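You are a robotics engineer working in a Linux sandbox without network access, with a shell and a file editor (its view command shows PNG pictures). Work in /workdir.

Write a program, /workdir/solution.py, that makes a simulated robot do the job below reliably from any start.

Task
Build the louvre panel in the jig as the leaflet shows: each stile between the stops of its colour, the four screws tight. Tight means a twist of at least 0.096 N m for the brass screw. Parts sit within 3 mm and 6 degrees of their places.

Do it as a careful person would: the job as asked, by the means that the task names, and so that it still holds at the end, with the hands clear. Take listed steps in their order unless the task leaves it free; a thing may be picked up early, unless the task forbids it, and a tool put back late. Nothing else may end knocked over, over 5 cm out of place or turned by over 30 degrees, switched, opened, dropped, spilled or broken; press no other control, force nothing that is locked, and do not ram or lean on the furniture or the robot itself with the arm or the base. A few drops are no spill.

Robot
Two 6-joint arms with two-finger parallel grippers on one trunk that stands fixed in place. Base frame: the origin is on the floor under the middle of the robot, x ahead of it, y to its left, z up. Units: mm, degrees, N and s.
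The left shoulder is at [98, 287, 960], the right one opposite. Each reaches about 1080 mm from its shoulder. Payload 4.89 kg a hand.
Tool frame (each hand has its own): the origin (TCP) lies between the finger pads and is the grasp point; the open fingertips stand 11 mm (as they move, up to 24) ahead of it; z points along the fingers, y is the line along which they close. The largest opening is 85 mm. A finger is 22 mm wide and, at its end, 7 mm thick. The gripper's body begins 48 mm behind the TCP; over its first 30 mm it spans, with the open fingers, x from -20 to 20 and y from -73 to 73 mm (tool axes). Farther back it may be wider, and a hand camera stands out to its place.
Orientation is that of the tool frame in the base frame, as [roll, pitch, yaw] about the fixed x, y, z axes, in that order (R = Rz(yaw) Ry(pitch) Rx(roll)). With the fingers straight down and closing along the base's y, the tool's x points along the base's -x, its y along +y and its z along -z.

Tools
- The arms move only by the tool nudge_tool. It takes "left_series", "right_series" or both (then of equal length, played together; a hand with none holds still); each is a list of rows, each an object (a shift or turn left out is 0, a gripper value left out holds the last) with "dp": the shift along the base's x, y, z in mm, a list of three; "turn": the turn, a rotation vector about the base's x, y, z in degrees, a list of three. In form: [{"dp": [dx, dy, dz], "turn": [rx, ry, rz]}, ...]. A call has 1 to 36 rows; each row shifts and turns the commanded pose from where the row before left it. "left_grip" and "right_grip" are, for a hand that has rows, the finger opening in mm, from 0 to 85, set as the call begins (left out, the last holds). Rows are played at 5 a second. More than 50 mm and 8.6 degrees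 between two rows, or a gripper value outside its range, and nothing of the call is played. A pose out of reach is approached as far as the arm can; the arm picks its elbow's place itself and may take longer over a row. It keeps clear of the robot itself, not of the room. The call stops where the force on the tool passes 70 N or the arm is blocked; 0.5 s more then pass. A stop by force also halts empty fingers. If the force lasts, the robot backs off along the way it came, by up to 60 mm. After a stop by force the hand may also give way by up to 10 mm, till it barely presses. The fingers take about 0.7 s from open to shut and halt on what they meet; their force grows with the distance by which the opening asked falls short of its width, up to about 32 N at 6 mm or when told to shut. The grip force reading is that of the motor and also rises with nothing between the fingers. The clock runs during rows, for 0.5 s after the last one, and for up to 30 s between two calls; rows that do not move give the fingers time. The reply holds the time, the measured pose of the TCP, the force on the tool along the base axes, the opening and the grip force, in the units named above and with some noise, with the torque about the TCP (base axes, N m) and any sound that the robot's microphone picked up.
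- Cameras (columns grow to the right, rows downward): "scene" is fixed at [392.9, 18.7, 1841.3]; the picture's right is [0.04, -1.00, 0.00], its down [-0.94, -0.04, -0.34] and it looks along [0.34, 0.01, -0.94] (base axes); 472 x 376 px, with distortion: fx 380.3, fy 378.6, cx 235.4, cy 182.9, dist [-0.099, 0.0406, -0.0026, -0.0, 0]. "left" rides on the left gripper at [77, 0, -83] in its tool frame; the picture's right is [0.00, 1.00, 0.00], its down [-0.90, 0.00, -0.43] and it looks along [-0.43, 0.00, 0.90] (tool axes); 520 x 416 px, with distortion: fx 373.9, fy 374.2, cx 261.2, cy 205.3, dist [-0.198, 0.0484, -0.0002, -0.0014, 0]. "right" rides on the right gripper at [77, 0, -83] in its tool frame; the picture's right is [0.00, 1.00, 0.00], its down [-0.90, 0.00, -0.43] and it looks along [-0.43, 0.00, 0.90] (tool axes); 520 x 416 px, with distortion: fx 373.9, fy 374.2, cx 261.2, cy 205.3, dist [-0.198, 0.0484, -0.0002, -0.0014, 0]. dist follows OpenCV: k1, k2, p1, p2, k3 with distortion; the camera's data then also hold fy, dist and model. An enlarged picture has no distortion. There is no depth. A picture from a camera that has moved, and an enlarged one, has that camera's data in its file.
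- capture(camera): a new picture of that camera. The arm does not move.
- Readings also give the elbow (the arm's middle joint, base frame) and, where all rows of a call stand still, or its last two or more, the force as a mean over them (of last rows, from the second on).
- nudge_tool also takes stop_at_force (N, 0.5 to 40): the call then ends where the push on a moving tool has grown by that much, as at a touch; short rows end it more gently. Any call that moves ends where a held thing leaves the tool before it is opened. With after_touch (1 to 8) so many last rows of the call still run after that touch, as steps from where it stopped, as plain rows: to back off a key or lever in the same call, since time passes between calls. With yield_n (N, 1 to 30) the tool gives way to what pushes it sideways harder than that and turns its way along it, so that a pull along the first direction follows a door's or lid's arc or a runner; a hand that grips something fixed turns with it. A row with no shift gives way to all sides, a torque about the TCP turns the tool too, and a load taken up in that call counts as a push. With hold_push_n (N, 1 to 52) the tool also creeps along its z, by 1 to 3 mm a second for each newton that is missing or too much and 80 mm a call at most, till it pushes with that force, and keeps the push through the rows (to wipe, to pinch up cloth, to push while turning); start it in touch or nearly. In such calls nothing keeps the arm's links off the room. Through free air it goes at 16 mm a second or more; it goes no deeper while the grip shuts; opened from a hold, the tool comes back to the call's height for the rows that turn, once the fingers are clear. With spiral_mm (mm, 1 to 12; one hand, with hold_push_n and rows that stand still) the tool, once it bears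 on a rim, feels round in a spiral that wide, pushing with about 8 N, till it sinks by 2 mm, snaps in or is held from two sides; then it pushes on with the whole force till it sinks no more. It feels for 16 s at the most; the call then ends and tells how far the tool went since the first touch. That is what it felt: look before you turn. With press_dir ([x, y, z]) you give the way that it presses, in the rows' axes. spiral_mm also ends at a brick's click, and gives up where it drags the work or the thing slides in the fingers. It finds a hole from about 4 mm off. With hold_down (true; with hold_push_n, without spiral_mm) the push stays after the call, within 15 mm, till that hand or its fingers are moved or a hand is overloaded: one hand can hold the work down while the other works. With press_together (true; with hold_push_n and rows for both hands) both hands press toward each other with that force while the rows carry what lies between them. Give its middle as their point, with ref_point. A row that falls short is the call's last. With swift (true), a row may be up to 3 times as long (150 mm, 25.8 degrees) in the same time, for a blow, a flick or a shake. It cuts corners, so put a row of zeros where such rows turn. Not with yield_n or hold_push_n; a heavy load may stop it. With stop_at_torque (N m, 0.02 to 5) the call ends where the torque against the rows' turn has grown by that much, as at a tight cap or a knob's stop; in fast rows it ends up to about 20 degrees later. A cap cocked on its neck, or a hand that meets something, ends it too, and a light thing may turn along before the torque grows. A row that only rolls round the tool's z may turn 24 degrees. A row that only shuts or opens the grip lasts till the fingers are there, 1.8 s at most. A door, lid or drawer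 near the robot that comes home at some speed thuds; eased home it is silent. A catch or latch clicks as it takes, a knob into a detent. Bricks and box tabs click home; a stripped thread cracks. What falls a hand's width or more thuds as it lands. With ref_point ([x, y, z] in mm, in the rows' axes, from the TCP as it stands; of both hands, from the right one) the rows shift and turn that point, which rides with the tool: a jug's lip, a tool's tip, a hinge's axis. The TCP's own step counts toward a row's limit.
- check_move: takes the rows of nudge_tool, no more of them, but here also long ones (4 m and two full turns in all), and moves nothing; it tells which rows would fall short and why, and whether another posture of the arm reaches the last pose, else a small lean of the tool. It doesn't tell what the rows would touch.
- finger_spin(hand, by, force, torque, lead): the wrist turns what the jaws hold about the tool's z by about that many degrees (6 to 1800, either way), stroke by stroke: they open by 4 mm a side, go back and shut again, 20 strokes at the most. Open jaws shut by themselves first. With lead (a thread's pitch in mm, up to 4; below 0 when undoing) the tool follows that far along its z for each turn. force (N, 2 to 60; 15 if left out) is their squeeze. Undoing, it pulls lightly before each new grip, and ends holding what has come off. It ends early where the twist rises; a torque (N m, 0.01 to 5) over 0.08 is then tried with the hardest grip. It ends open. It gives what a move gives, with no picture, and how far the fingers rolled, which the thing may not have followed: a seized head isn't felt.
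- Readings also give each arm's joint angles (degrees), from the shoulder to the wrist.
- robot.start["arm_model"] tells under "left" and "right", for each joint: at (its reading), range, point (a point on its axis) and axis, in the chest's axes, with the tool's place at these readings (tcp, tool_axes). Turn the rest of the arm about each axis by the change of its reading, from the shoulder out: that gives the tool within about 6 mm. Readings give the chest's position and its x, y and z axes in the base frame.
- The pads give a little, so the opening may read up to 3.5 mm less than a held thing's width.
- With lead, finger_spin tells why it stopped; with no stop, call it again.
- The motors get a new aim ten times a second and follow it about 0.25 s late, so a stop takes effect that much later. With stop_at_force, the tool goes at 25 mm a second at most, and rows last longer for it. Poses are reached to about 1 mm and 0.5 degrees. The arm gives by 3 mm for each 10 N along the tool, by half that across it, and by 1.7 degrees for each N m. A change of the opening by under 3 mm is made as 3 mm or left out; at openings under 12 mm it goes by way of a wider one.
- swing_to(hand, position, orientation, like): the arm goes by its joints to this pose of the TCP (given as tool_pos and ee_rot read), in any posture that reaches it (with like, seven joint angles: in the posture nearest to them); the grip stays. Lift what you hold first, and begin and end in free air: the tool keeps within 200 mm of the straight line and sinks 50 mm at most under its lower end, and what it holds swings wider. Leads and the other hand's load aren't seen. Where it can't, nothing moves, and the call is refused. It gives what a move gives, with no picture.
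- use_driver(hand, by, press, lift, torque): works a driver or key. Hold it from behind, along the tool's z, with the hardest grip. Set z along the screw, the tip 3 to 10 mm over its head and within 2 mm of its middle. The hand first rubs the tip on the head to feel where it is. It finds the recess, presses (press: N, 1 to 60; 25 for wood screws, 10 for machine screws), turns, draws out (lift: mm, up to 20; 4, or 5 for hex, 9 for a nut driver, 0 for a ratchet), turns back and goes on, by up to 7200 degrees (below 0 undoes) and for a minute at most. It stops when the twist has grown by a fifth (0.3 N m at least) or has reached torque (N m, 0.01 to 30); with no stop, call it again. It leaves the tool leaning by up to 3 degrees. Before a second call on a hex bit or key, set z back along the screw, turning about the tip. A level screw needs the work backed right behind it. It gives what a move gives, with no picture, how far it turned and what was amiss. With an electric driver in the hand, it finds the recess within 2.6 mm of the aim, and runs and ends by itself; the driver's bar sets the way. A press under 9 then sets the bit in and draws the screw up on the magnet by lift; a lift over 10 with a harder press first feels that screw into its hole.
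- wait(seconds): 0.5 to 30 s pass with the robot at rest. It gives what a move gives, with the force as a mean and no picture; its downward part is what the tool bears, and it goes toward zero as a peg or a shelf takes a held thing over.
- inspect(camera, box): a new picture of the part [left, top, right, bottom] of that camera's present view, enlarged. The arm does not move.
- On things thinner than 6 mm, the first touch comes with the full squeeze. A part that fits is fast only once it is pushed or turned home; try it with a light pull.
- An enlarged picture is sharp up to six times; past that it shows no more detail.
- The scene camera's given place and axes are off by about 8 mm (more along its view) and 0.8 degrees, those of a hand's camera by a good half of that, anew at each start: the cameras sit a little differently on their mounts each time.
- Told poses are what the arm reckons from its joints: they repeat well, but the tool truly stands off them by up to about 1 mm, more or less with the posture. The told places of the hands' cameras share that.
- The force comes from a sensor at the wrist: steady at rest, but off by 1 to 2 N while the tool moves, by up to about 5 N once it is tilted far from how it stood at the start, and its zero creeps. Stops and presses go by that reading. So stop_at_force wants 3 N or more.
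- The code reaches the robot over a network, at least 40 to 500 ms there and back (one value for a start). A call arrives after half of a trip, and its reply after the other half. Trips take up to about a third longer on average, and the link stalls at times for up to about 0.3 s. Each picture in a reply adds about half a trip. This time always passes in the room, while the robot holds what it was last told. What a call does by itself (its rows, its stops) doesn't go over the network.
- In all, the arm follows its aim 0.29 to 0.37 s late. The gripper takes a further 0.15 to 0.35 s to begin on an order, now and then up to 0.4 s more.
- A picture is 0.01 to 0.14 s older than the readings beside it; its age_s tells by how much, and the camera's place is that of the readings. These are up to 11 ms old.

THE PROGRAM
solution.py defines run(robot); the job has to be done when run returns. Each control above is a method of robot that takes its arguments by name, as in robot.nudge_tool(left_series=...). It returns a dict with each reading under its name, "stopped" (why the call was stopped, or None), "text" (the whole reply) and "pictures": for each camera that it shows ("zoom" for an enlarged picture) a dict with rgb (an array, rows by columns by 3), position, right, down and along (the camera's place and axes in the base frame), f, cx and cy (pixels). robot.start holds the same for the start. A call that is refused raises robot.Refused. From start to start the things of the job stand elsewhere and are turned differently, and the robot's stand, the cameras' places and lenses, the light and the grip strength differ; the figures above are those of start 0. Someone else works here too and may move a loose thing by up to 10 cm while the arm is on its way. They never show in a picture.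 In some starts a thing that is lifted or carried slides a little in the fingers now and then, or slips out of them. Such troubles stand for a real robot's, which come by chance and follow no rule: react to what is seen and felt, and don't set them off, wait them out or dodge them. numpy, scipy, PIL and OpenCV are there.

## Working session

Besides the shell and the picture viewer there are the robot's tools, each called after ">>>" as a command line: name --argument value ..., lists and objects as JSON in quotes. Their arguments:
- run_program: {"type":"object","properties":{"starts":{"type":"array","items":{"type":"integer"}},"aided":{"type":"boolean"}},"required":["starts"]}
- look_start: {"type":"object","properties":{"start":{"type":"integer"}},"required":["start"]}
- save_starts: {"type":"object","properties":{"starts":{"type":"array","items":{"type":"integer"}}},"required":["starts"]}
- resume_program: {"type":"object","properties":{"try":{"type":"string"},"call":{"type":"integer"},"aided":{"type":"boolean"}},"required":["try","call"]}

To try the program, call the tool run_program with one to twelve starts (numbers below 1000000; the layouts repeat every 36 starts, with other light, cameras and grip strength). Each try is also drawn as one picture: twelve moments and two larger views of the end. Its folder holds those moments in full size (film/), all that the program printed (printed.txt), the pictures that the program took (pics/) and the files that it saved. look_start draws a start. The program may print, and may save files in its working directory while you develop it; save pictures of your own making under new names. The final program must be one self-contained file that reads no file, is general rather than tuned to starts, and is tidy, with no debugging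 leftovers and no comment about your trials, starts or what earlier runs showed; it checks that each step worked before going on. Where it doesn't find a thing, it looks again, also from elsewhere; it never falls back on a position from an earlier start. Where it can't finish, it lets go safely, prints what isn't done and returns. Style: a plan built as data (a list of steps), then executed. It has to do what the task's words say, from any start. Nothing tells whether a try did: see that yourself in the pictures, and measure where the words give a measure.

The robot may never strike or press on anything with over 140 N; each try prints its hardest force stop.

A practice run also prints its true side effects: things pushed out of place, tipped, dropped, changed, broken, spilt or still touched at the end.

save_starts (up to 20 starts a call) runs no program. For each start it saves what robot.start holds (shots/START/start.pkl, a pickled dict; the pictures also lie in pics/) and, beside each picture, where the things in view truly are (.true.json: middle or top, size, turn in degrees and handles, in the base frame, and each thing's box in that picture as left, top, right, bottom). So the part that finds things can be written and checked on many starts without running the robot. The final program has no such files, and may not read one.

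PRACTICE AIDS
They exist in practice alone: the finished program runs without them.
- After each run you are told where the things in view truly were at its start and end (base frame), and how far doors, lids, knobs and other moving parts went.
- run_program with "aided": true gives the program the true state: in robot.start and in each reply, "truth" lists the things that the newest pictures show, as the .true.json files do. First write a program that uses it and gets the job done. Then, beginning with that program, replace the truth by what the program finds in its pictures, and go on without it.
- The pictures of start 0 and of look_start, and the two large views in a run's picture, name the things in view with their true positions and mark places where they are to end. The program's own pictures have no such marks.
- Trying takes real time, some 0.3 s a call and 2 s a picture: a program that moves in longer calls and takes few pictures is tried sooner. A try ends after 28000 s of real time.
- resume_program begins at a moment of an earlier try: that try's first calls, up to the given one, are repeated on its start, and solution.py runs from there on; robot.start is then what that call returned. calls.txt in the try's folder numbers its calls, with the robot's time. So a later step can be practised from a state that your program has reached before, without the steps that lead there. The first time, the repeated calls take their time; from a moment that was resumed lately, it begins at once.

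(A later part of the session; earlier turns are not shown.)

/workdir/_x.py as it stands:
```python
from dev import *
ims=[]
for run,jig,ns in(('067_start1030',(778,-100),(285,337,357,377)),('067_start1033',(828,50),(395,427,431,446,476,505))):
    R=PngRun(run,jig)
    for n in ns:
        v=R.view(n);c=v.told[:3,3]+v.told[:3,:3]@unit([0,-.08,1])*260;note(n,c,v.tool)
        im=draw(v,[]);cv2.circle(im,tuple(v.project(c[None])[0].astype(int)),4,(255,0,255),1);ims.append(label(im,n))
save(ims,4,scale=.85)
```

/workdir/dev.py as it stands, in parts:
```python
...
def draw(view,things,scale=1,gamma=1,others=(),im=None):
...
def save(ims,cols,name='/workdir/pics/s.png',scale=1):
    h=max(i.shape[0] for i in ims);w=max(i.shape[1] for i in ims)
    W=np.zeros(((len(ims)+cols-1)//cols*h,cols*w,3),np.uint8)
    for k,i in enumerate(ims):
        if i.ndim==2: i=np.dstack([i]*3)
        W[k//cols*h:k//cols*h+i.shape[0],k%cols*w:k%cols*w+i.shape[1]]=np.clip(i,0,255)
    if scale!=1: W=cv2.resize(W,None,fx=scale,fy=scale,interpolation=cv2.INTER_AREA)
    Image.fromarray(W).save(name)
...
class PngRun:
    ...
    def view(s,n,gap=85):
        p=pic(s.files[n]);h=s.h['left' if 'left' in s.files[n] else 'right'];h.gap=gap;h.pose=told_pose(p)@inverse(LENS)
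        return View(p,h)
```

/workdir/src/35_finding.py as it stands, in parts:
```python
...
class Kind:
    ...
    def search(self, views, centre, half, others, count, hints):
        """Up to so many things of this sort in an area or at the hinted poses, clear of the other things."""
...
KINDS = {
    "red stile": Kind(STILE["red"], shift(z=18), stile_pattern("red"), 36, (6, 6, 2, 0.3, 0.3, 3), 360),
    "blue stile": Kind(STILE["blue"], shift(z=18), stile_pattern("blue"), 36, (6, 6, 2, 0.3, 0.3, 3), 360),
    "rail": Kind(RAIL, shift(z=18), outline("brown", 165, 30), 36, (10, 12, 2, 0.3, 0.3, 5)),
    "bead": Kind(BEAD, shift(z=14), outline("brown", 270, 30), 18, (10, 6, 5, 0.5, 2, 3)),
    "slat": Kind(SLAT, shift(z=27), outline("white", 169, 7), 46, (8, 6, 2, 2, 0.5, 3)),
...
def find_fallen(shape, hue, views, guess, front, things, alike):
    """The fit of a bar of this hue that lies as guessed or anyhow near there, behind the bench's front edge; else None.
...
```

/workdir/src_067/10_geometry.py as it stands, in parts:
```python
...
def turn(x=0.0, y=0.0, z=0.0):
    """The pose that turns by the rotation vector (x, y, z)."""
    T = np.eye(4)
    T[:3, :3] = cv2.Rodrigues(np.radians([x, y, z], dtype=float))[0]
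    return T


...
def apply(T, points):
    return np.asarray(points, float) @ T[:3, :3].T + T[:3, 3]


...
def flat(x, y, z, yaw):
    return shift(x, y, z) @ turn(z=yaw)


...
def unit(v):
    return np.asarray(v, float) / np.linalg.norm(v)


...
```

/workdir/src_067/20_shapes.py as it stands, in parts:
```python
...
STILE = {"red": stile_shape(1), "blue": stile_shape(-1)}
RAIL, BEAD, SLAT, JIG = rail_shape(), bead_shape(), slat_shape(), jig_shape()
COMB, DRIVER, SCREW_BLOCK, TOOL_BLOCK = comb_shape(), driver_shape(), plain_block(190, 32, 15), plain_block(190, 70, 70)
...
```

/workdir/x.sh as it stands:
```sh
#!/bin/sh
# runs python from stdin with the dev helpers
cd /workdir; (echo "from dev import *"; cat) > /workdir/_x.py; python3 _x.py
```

```bash
cd /workdir && cat dev.py | head -150; cat devlib.py; cat l.sh w.sh
```

```text
import glob,pickle,os,sys,time,json
for f in sorted(glob.glob('/workdir/src/[0-8]*.py')): exec(compile(open(f).read(),f,'exec'))
from PIL import Image
np.set_printoptions(precision=2,suppress=True,linewidth=200)
def draw(view,things,scale=1,gamma=1,others=(),im=None):
    if im is None:
        im=cv2.resize((255*np.clip(view.rgb/255,0,1)**gamma).astype(np.uint8),None,fx=scale,fy=scale,interpolation=cv2.INTER_CUBIC)
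    for shape,T in things:
        m,h=shape.pieces(apply(inverse(T),view.pose[:3,3]));m=apply(T,m);h=h@T[:3,:3].T
        if not len(m): continue
        k=view.sees(m,[o for o in others if o[1] is not T],shape)
        for a,b in zip(view.project((m-.5*h)[k]),view.project((m+.5*h)[k])):
            cv2.line(im,tuple(np.round(((a+.5)*scale-.5)*16).astype(int)),tuple(np.round(((b+.5)*scale-.5)*16).astype(int)),(0,255,255),1,cv2.LINE_AA,4)
    return im
def save(ims,cols,name='/workdir/pics/s.png',scale=1):
    h=max(i.shape[0] for i in ims);w=max(i.shape[1] for i in ims)
    W=np.zeros(((len(ims)+cols-1)//cols*h,cols*w,3),np.uint8)
    for k,i in enumerate(ims):
        if i.ndim==2: i=np.dstack([i]*3)
        W[k//cols*h:k//cols*h+i.shape[0],k%cols*w:k%cols*w+i.shape[1]]=np.clip(i,0,255)
    if scale!=1: W=cv2.resize(W,None,fx=scale,fy=scale,interpolation=cv2.INTER_AREA)
    Image.fromarray(W).save(name)
def label(im,t):
    im=np.ascontiguousarray(np.clip(im,0,255).astype(np.uint8))
    cv2.putText(im,str(t),(4,16),0,.5,(0,0,0),3);cv2.putText(im,str(t),(4,16),0,.5,(255,255,0),1);return im
def edge_offsets(shape,pairs,width=2.5):
    "pairs: (view,T,others). per-edge offset perpendicular to the edge, in the shape's frame"
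    A={};
    for v,T,o in pairs:
        t=Trace(v,shape,T,o,6)
        if not len(t.points): continue
        J=slopes(lambda d:t.predict(T@shift(*d)),3);f,w=t.match(np.zeros(len(J)),width)
        for e,j,a,b in zip(t.owners,J,f,w): A.setdefault(e,[]).append((*j,a,b))
    out={}
    for e,r in sorted(A.items()):
        r=np.array(r);J=r[:,:3];d=np.zeros(3)
        for c in(4,2,1,1):
            w=r[:,4]/(1+((r[:,3]-J@d)/c)**2)
            N=J.T@(J*w[:,None])+np.eye(3)*2;d=np.linalg.solve(N,J.T@(w*r[:,3]))
        out[e]=(d,len(r),w.mean())
    return out
def param_fit(build,p0,T0,stations,others=(),iters=4,free=(1,1,1,.01,.01,1),cam=(.5,.5,.5,.08,.08,.08),width=3):
    "stations: list of lists of views sharing one camera pose"
    names=list(p0);p=np.array([p0[k] for k in names],float);n=len(p);T=T0.copy();ns=len(stations)
    dc=np.zeros((ns,6));base=[[v.pose.copy() for v in st] for st in stations]
    for it in range(iters):
        S=build(**dict(zip(names,p)));E=S.edges
        dE=[(build(**dict(zip(names,p+d*.05))).edges-E)/.05 for d in np.eye(n)]
        rows=[];F=[];W=[]
        for k,st in enumerate(stations):
            for v,b in zip(st,base[k]):
                v.pose=nudged(b,dc[k]);t=Trace(v,S,T,others,8)
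                if not len(t.points): continue
                a,bb=E[t.owners,0],E[t.owners,1];fr=(np.sum((t.points-a)*(bb-a),1)/np.sum((bb-a)**2,1))[:,None]
                Jo=slopes(lambda d:t.predict(nudged(T,d)),6);Jc=slopes(lambda d:t.predict(T,nudged(v.pose,d)),6)
                J=np.zeros((len(Jo),n+6+6*ns));J[:,n:n+6]=Jo;J[:,n+6+6*k:n+12+6*k]=Jc
                for i,e in enumerate(dE): J[:,i]=np.sum(Jo[:,:3]*(e[t.owners,0]*(1-fr)+e[t.owners,1]*fr),1)
                f,w=t.match(np.zeros(len(J)),width if it<2 else 1.5);rows.append(J);F.append(f);W.append(w)
        J=np.vstack(rows);F=np.concatenate(F);W=np.concatenate(W);sig=np.r_[np.full(n,2.),free,np.tile(cam,ns)];d=np.zeros(len(sig));cur=np.r_[np.zeros(n+6),dc.ravel()]
        for c in(3,2,1,1):
            w=W/(1+((F-J@d)/c)**2);N=J.T@(J*w[:,None])+np.diag(sig**-2);d=np.linalg.solve(N,J.T@(w*F)-cur/sig**2)
        p+=d[:n];T=nudged(T,d[n:n+6]);dc+=d[n+6:].reshape(ns,6)
    sd=np.sqrt(np.diag(np.linalg.inv(N)))
    print(' '.join('%s=%.2f(%.2f)'%x for x in zip(names,p,sd)),'| pose',T[:3,3],round(yaw_of(T),2),'res',np.median(abs(F-J@d)).round(2))
    return dict(zip(names,p)),T
def load(run):
    D=pickle.load(open(glob.glob('/workdir/runs/%s*/d.pkl'%run)[0] if not os.path.exists(run) else run,'rb'))
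    return {d['side'][0]+d['tag']:d for d in D}
def mkview(d,mount=np.eye(4),tint=(1,1,1)):
    return View(d['pic'],d['gap'],mount,tint)
RUNS={0:'009_start0',**{s:'010_start%d'%s for s in(9,21,22,24,32,33)}}
def setup(s):
    D=load(RUNS[s]);C=pickle.load(open('/workdir/cal.pkl','rb'));V={}
    for h in'rl':
        m,J=C[s,h];t=tint_from(mkview(D[h+'c0'],m),J)
        V.update({k:mkview(d,m,t) for k,d in D.items() if k[0]==h})
    return D,V,C[s,'r'][1]
def kept(path):
    d,k=pickle.load(open(glob.glob(path)[0],'rb'));v=View.__new__(View);v.__dict__.update(d);v.rgb=v.rgb.astype(np.float32);v.smooth=cv2.GaussianBlur(v.rgb,(0,0),.7)
    def sh(x):
        s=Shape.__new__(Shape);s.__dict__.update(x);return s
    v.blinds=[(sh(a),T) for a,T in v.blinds];v.k=k;return v
def note(*a): print(*a)
def keep(*a,**k): pass
def pic(path):
    path=glob.glob(path)[0];j=json.load(open(path[:-4]+'.json'));j['rgb']=np.array(Image.open(path).convert('RGB'));return j
def ck(path): return pickle.load(open(glob.glob(path)[0],'rb'))
def world_at(path):
    d=ck(path);W={}
    for k,T in d['poses'].items():
        v=d['shapes'][k]
        if isinstance(v,str): s=eval(v)
        else: s=Shape.__new__(Shape);s.__dict__.update(v)
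        W[k]=(s,T)
    return W
def note(*a):
    print(*[('<%s r%s>'%(x[:3,3].round(1),Rotation.from_matrix(x[:3,:3]).as_euler('xyz',degrees=True).round(1)) if isinstance(x,np.ndarray) and x.shape==(4,4) else '%.2f'%x if isinstance(x,(float,np.floating)) else x) for x in a])
def views_of(run,ckn,side,a,b,gap=85):
    h=ck('runs/%s/ck_%02d.pkl'%(run,ckn))['hands'][side]
    fs=[f for f in sorted(glob.glob('runs/%s/pics/*_%s.png'%(run,side))) if a<=int(os.path.basename(f).split('_')[0])<=b]
    return [View(pic(f),gap,h['mount'],h['tint']) for f in fs]
def views_of(run,ckn,side,a,b,gap=85):
    "hand pictures between two call numbers (full runs only)"
    h=ck('runs/%s/ck_%02d.pkl'%(run,ckn))['hands'][side]
    calls=[int(l.split()[0]) for l in open('runs/%s/calls.txt'%run) if 'capture' in l]
    fs=sorted(f for f in glob.glob('runs/%s/pics/*.png'%run) if not os.path.basename(f).startswith('000'))
    fs=fs[-len(calls):]
    return [View(pic(f),gap,h['mount'],h['tint']) for c,f in zip(calls,fs) if a<=c<=b and side in f]
def ray(self, pixel):
    guess = (np.asarray(pixel, float) - self.centre) / self.focal
    for _ in range(20):
        guess = guess + (pixel - self.pixels(np.append(guess, 1.0))) / self.focal
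    return unit(self.pose[:3, :3] @ np.append(guess, 1.0))
import types
class PngRun:
    "views rebuilt from the pictures of a final-build run"
    def __init__(s,name,jig):
        s.dir='runs/%s/pics/'%name;c='/tmp/cal_%s.pkl'%name
        s.files={int(os.path.basename(f).split('_')[0]):f for f in glob.glob(s.dir+'*.png')};s.nums=sorted(s.files)[1:]
        s.h={k:types.SimpleNamespace(tint=np.ones(3),mount=np.eye(4),load=None) for k in('left','right')}
        if os.path.exists(c): s.h=pickle.load(open(c,'rb'));return
        first=min(n for n in s.nums if 'left' in s.files[n]);k=s.nums.index(first)
        for side,ns in(('right',s.nums[k-5:k]),('left',s.nums[k:k+5])):
            P=[s.view(n,g) for n,g in zip(ns,(85,35,55,20,45))];h=s.h[side]
            _,J,along=fit_jig(P[0],flat(*jig,PLATE,0))
            for v in P: v.pose=v.told@shift(z=along)
            h.mount,h.jig,q=calibrate(P,J);h.tint=tint_from(P[0],h.jig);print(side,q,h.jig[:3,3])
        pickle.dump(s.h,open(c,'wb'))
    def view(s,n,gap=85):
        p=pic(s.files[n]);h=s.h['left' if 'left' in s.files[n] else 'right'];h.gap=gap;h.pose=told_pose(p)@inverse(LENS)
        return View(p,h)


import pickle,time,traceback,os
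np.set_printoptions(precision=2,suppress=True,linewidth=200)
CALLS=[0];CLOCK=[0];LOG=[]
class Spy:
    def __init__(s,r): s._r=r;s.start=r.start;s.Refused=r.Refused;s.truth=r.start.get('truth')
    def __getattr__(s,n):
        f=getattr(s._r,n)
        def g(**k):
            r=f(**k);CALLS[0]+=1;CLOCK[0]=r.get('clock',CLOCK[0])
            if r.get('truth'): s.truth=r['truth']
            if n=='nudge_tool': open('replies.txt','a').write('[%d] %s | %s\n'%(CALLS[0],{a:(len(b) if 'series' in a else b) for a,b in k.items()},str(r.get('text')).replace('\n',' ; ')))
            for key in r:
                if 'sound' in key or 'heard' in key: note('SOUND',r[key])
            if r.get('stopped') and 'stop_at_force' not in k: note('STOP',n,r['stopped'])
            return r
        return g
SPY=[]
def note(*a):
    if a[0]=='TROUBLE': SPY[0].capture(camera='scene')
    print('[%d %.0f]'%(CALLS[0],CLOCK[0]),*[pp(x) for x in a])
def pp(x):
    if isinstance(x,np.ndarray) and x.shape==(4,4): return '<%s r%s>'%(x[:3,3].round(1),Rotation.from_matrix(x[:3,:3]).as_euler('xyz',degrees=True).round(1))
    if isinstance(x,(float,np.floating)): return '%.2f'%x
    return x
def keep(tag,view,**k):
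    v=View.__new__(View);v.__dict__.update(view.__dict__);v.rgb=np.clip(view.rgb,0,255).astype(np.uint8);v.smooth=None
    v.blinds=[(s.__dict__,T) for s,T in view.blinds]
    pickle.dump((v.__dict__,k),open('v%04d_%s_%d.pkl'%(CALLS[0],tag.replace(' ','_'),len(LOG)),'wb'));LOG.append(0)
def named(s):
    for k,v in [*globals().items(),*(('STILE["%s"]'%k,v) for k,v in STILE.items())]:
        if v is s: return k
    return s.__dict__
def unnamed(v):
    if isinstance(v,str): return eval(v)
    s=Shape.__new__(Shape);s.__dict__.update(v);return s
def checkpoint(job,tag):
    d=dict(calls=CALLS[0],poses=job.world.poses,lost=job.world.lost,shapes={k:named(v) for k,v in job.world.shapes.items()},
        hands={h.side:dict(mount=h.mount,tint=h.tint,aim=h.aim,jig=h.jig,held=h.held,pose=h.pose,gap=h.gap,load=h.load and (named(h.load[0]),h.load[1])) for h in(job.left,job.right)},
        job={k:v for k,v in job.__dict__.items() if k not in('robot','world','left','right')})
    pickle.dump(d,open('ck_%s.pkl'%tag,'wb'))
def restore(job,path):
    d=pickle.load(open(path,'rb'));CALLS[0]=d['calls'];job.world.poses=d['poses'];job.world.lost=d.get('lost',{});job.jig_cleared=True
    for k,v in d['shapes'].items(): job.world.shapes[k]=unnamed(v)
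    for h in(job.left,job.right):
        h.__dict__.update(d['hands'][h.side])
        if h.load: h.load=unnamed(h.load[0]),h.load[1]
    job.__dict__.update(d['job'])
def run(robot):
    SPY.append(Spy(robot));shop=Shop(SPY[0]);first=0;t0=time.process_time()
    global LAST
    if RESUMES:
        _,path,first,LAST=min(RESUMES,key=lambda r:abs(r[0]-robot.start['clock']));restore(shop,path);note('resumed',path)
    if RESUME: restore(shop,RESUME[0]);first=RESUME[1]
    try:
        for number,step in list(enumerate(PLAN))[first:LAST]:
            if number in SKIP: continue
            STEP[0]=number;ok=attempt(shop,*step)
            if not ok:
                note('FAILED',number,step[0])
                if not GO_ON or number<5 or shop.left.held or shop.right.held: break
                shop.world.drop(step[2] if len(step)>2 else '')
            shop.right.rest();checkpoint(shop,'%02d'%(number+1));note('DONE',number,step[0],'tries',shop.tries,'cpu',time.process_time()-t0)
        else: note('ALL DONE')
    except Exception: traceback.print_exc(file=__import__('sys').stdout)
    print(' '*3000)
STEP=[0];DROPS={};RNG=np.random.default_rng(1)
_play=Hand.play
def chaos_play(self,poses,grip=None,**k):
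    "dev only: lets the load fall during a travel. DROPS: step -> list of (travel count with load, share of the way)"
    todo=DROPS.get(STEP[0])
    if todo and self.held and not k and sys._getframe(1).f_code.co_name=='travel' and len(poses)>3:
        n,share=todo[0]
        if n>0: todo[0]=(n-1,share)
        else:
            todo.pop(0);c=max(2,int(len(poses)*share));held=self.held
            if c>2: _play(self,poses[:c-2])
            self.held=None;_play(self,poses[c-2:c+1],self.gap+16);note('CHAOS drop',held,self.pose@self.load[1]);_play(self,[self.aim]*2);_play(self,[self.aim]*5,0);self.held=held
            self.mind_load();return True
    return _play(self,poses,grip,**k)
Hand.play=chaos_play
import sys
RESUMES=();RESUME=None;LAST=99;SKIP=();GO_ON=False
#!/bin/sh
# l.sh RUN PATTERN [width]: filtered log
for d in $(ls -d /workdir/runs/$1*); do echo "== $(basename $d)"; sed 's/  */ /g;s/\[ /[/g' $d/printed.txt | grep -E "$2" | cut -c1-${3:-140}; done
#!/bin/sh
# w.sh RUN FROM TO [pattern] [width]: log lines between two call numbers
sed 's/  */ /g;s/\[ /[/g' /workdir/runs/$1*/printed.txt | awk -F'[][ ]' -v a=$2 -v b=$3 '/^\[/ && $2>=a && $2<=b' | grep -E "${4:-.}" | cut -c1-${5:-170}
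```

```bash
cd /workdir && ls runs/067_start1033/ && cat runs/067_start1033/printed.txt | head; ./x.sh <<'E'
import dev
dev.note=lambda *a:None
for name,jig,sets,true in (('067_start1033',(828,50),[(427,431,434),(466,469,472)],(806,232,791)),('067_start1028',(828,-100),[(631,634,637)],None)):
    R=PngRun(name,jig)
    J=R.h['right'].jig
    for ns in sets:
        V=[R.view(n) for n in ns]
        # centre of the three views
        A=sum(np.eye(3)-np.outer(v.pose[:3,2],v.pose[:3,2]) for v in V);b=sum((np.eye(3)-np.outer(v.pose[:3,2],v.pose[:3,2]))@v.pose[:3,3] for v in V)
        c=np.linalg.solve(A,b);print(name,ns,c)
        t=time.time()
        f=find_fallen(SLAT,'white',V,flat(c[0],c[1],767,0),jig[0]-170,[(JIG,J)],[])
        print(time.time()-t, f and (f.pose[:3,3],f.share,f.support,f.score))
E
```

```text
calls.txt
film
film.png
pics
printed.txt
solution.py
slide in slat 4: the slat 4 has slipped out of the left hand
slide in slat 4: the slat 4 is not where it was
slide in slat 4: the slat 4 is not where it was
The panel is built.
067_start1033 (427, 431, 434) [828.7  165.36 853.38]
3.4288508892059326 None
067_start1033 (466, 469, 472) [651.47 283.45 854.87]
3.396911382675171 (array([761.62, 277.4 , 766.95]), np.float64(0.6432360308167954), np.float64(0.6418668176388024), np.float64(52.44196613872606))
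067_start1028 (631, 634, 637) [784.7   64.87 844.17]
3.359898805618286 (array([735.38,  73.44, 764.67]), np.float64(0.8318986184260125), np.float64(0.8073342092193645), np.float64(142.76507223142113))
```

```bash
cd /workdir && ./x.sh <<'E'
import dev
dev.note=lambda *a:None
R=PngRun('067_start1033',(828,50));J=R.h['right'].jig
print([n for n in R.nums if 395<n<530])
ims=[]
for ns in [(427,431,434),(466,469,472)]:
    V=[R.view(n) for n in ns]
    cs=[]
    for v in V:
        d=v.pose[:3,:3]@unit([0,-.08,1]);cs.append(v.pose[:3,3]+d*(770-v.pose[2,3])/d[2])
    c=np.mean(cs,0);print(np.array(cs))
    f=find_fallen(SLAT,'white',V,flat(c[0],c[1],767,0),828-170,[(JIG,J)],[])
    print(f and (f.pose[:3,3],f.share,f.support,f.score))
    ims+=[draw(v,[(SLAT,f.pose)] if f else []) for v in V]
save(ims,3)
E
```

```text
[399, 414, 418, 421, 424, 427, 431, 434, 437, 440, 443, 446, 453, 457, 460, 463, 466, 469, 472, 476, 482, 486, 489, 492, 495, 498, 502, 505, 509, 520]
[[832.35 158.9  770.  ]
 [836.03 162.08 770.  ]
 [833.68 169.89 770.  ]]
(array([826.04, 158.1 , 769.77]), np.float64(0.6603471606974219), np.float64(0.6245318891101754), np.float64(47.01531306890138))
[[656.18 275.56 770.  ]
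 [660.33 282.58 770.  ]
 [657.29 288.4  770.  ]]
(array([761.62, 277.4 , 766.96]), np.float64(0.6433413948870844), np.float64(0.6420230685898802), np.float64(52.48002573630674))
```

View /workdir/pics/s.png

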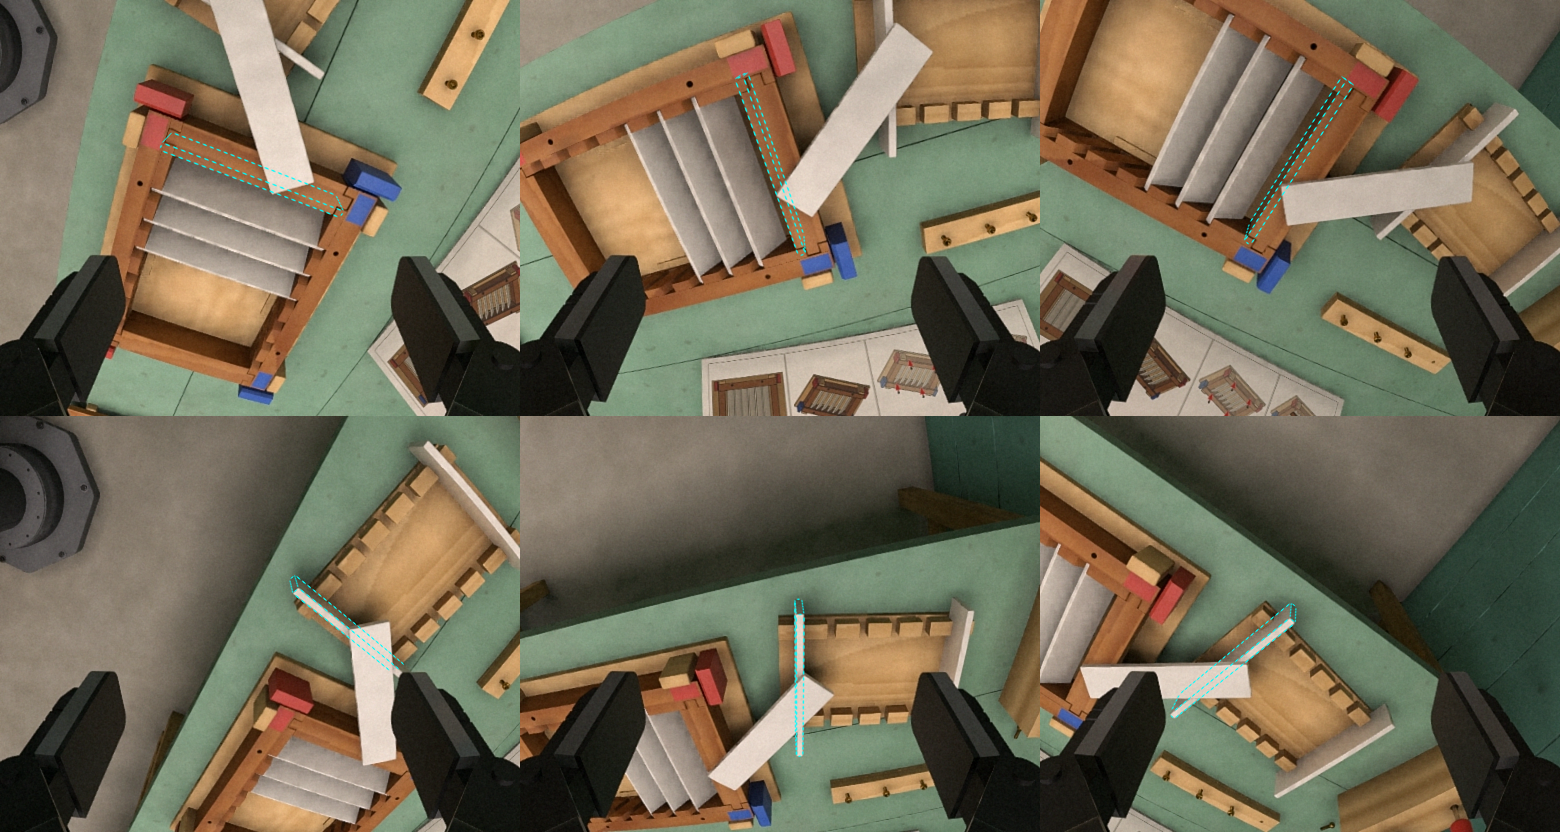

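```bash
cd /workdir && cat > hunt_t.py <<'E'
import dev
dev.note=lambda *a:None
def panel(J,n):
    T=[(JIG,J),(STILE['red'],J@flat(-90,0,18,-90)),(STILE['blue'],J@flat(90,0,18,90)),(RAIL,J@flat(0,120,18,0)),(RAIL,J@flat(0,-120,18,0))]
    S=[(SLAT,J@flat(0,80-32*k,19,0)@turn(x=45)) for k in range(n)]
    return T,S
R=PngRun('067_start1033',(828,50));J=R.h['right'].jig
T,S=panel(J,3)
V=[R.view(n) for n in (466,469,472)]
early=[n for n in R.nums if 'left' in R.files[n]][6:8]
E0=[R.view(n) for n in early]
comb=KINDS['comb'].search(E0,apply(J,(50,390,0)),(330,240),[],1,[])
sl=KINDS['slat'].search(E0,apply(J,(50,390,0)),(330,240),[],6,[])
sl=sorted(sl,key=lambda T:T[1,3]);print([s[:3,3] for s in sl],len(comb))
S+=[(SLAT,sl[0]),(SLAT,sl[-1])];T+=[(COMB,c) for c in comb]
ims=[]
for ns in [(427,431,434),(466,469,472)]:
    V=[R.view(n) for n in ns]
    cs=[]
    for v in V:
        d=v.pose[:3,:3]@unit([0,-.08,1]);cs.append(v.pose[:3,3]+d*(770-v.pose[2,3])/d[2])
    c=np.mean(cs,0)
    for SS in (S,S[:3]+S[4:]):
        f=find_fallen(SLAT,'white',V,flat(c[0],c[1],767,0),828-170,T+SS,SS)
        print(ns,len(SS),f and (f.pose[:3,3],f.share,f.support,f.score))
        ims+=[draw(V[1],[(SLAT,f.pose)] if f else [])]
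save(ims,2)
E
./x.sh < hunt_t.py
```

```text
[array([761.16, 278.08, 767.24]), array([768.03, 308.32, 767.08]), array([774.3 , 340.93, 767.63]), array([781.07, 371.9 , 767.63]), array([787.91, 403.26, 767.65]), array([794.38, 434.54, 767.89])] 0
(427, 431, 434) 5 (array([804.87, 232.37, 790.83]), np.float64(0.8369380267791469), np.float64(0.8040488226294914), np.float64(128.61524344748014))
(427, 431, 434) 4 (array([821.77, 245.54, 775.3 ]), np.float64(0.5577433390309089), np.float64(0.5001500834046569), np.float64(22.1237788650497))
(466, 469, 472) 5 (array([805.01, 232.16, 790.55]), np.float64(0.8796273326157769), np.float64(0.7783753608770531), np.float64(124.34270569142495))
(466, 469, 472) 4 (array([761.62, 277.4 , 766.96]), np.float64(0.6433413948870844), np.float64(0.6420230685898802), np.float64(52.48002573630674))
```

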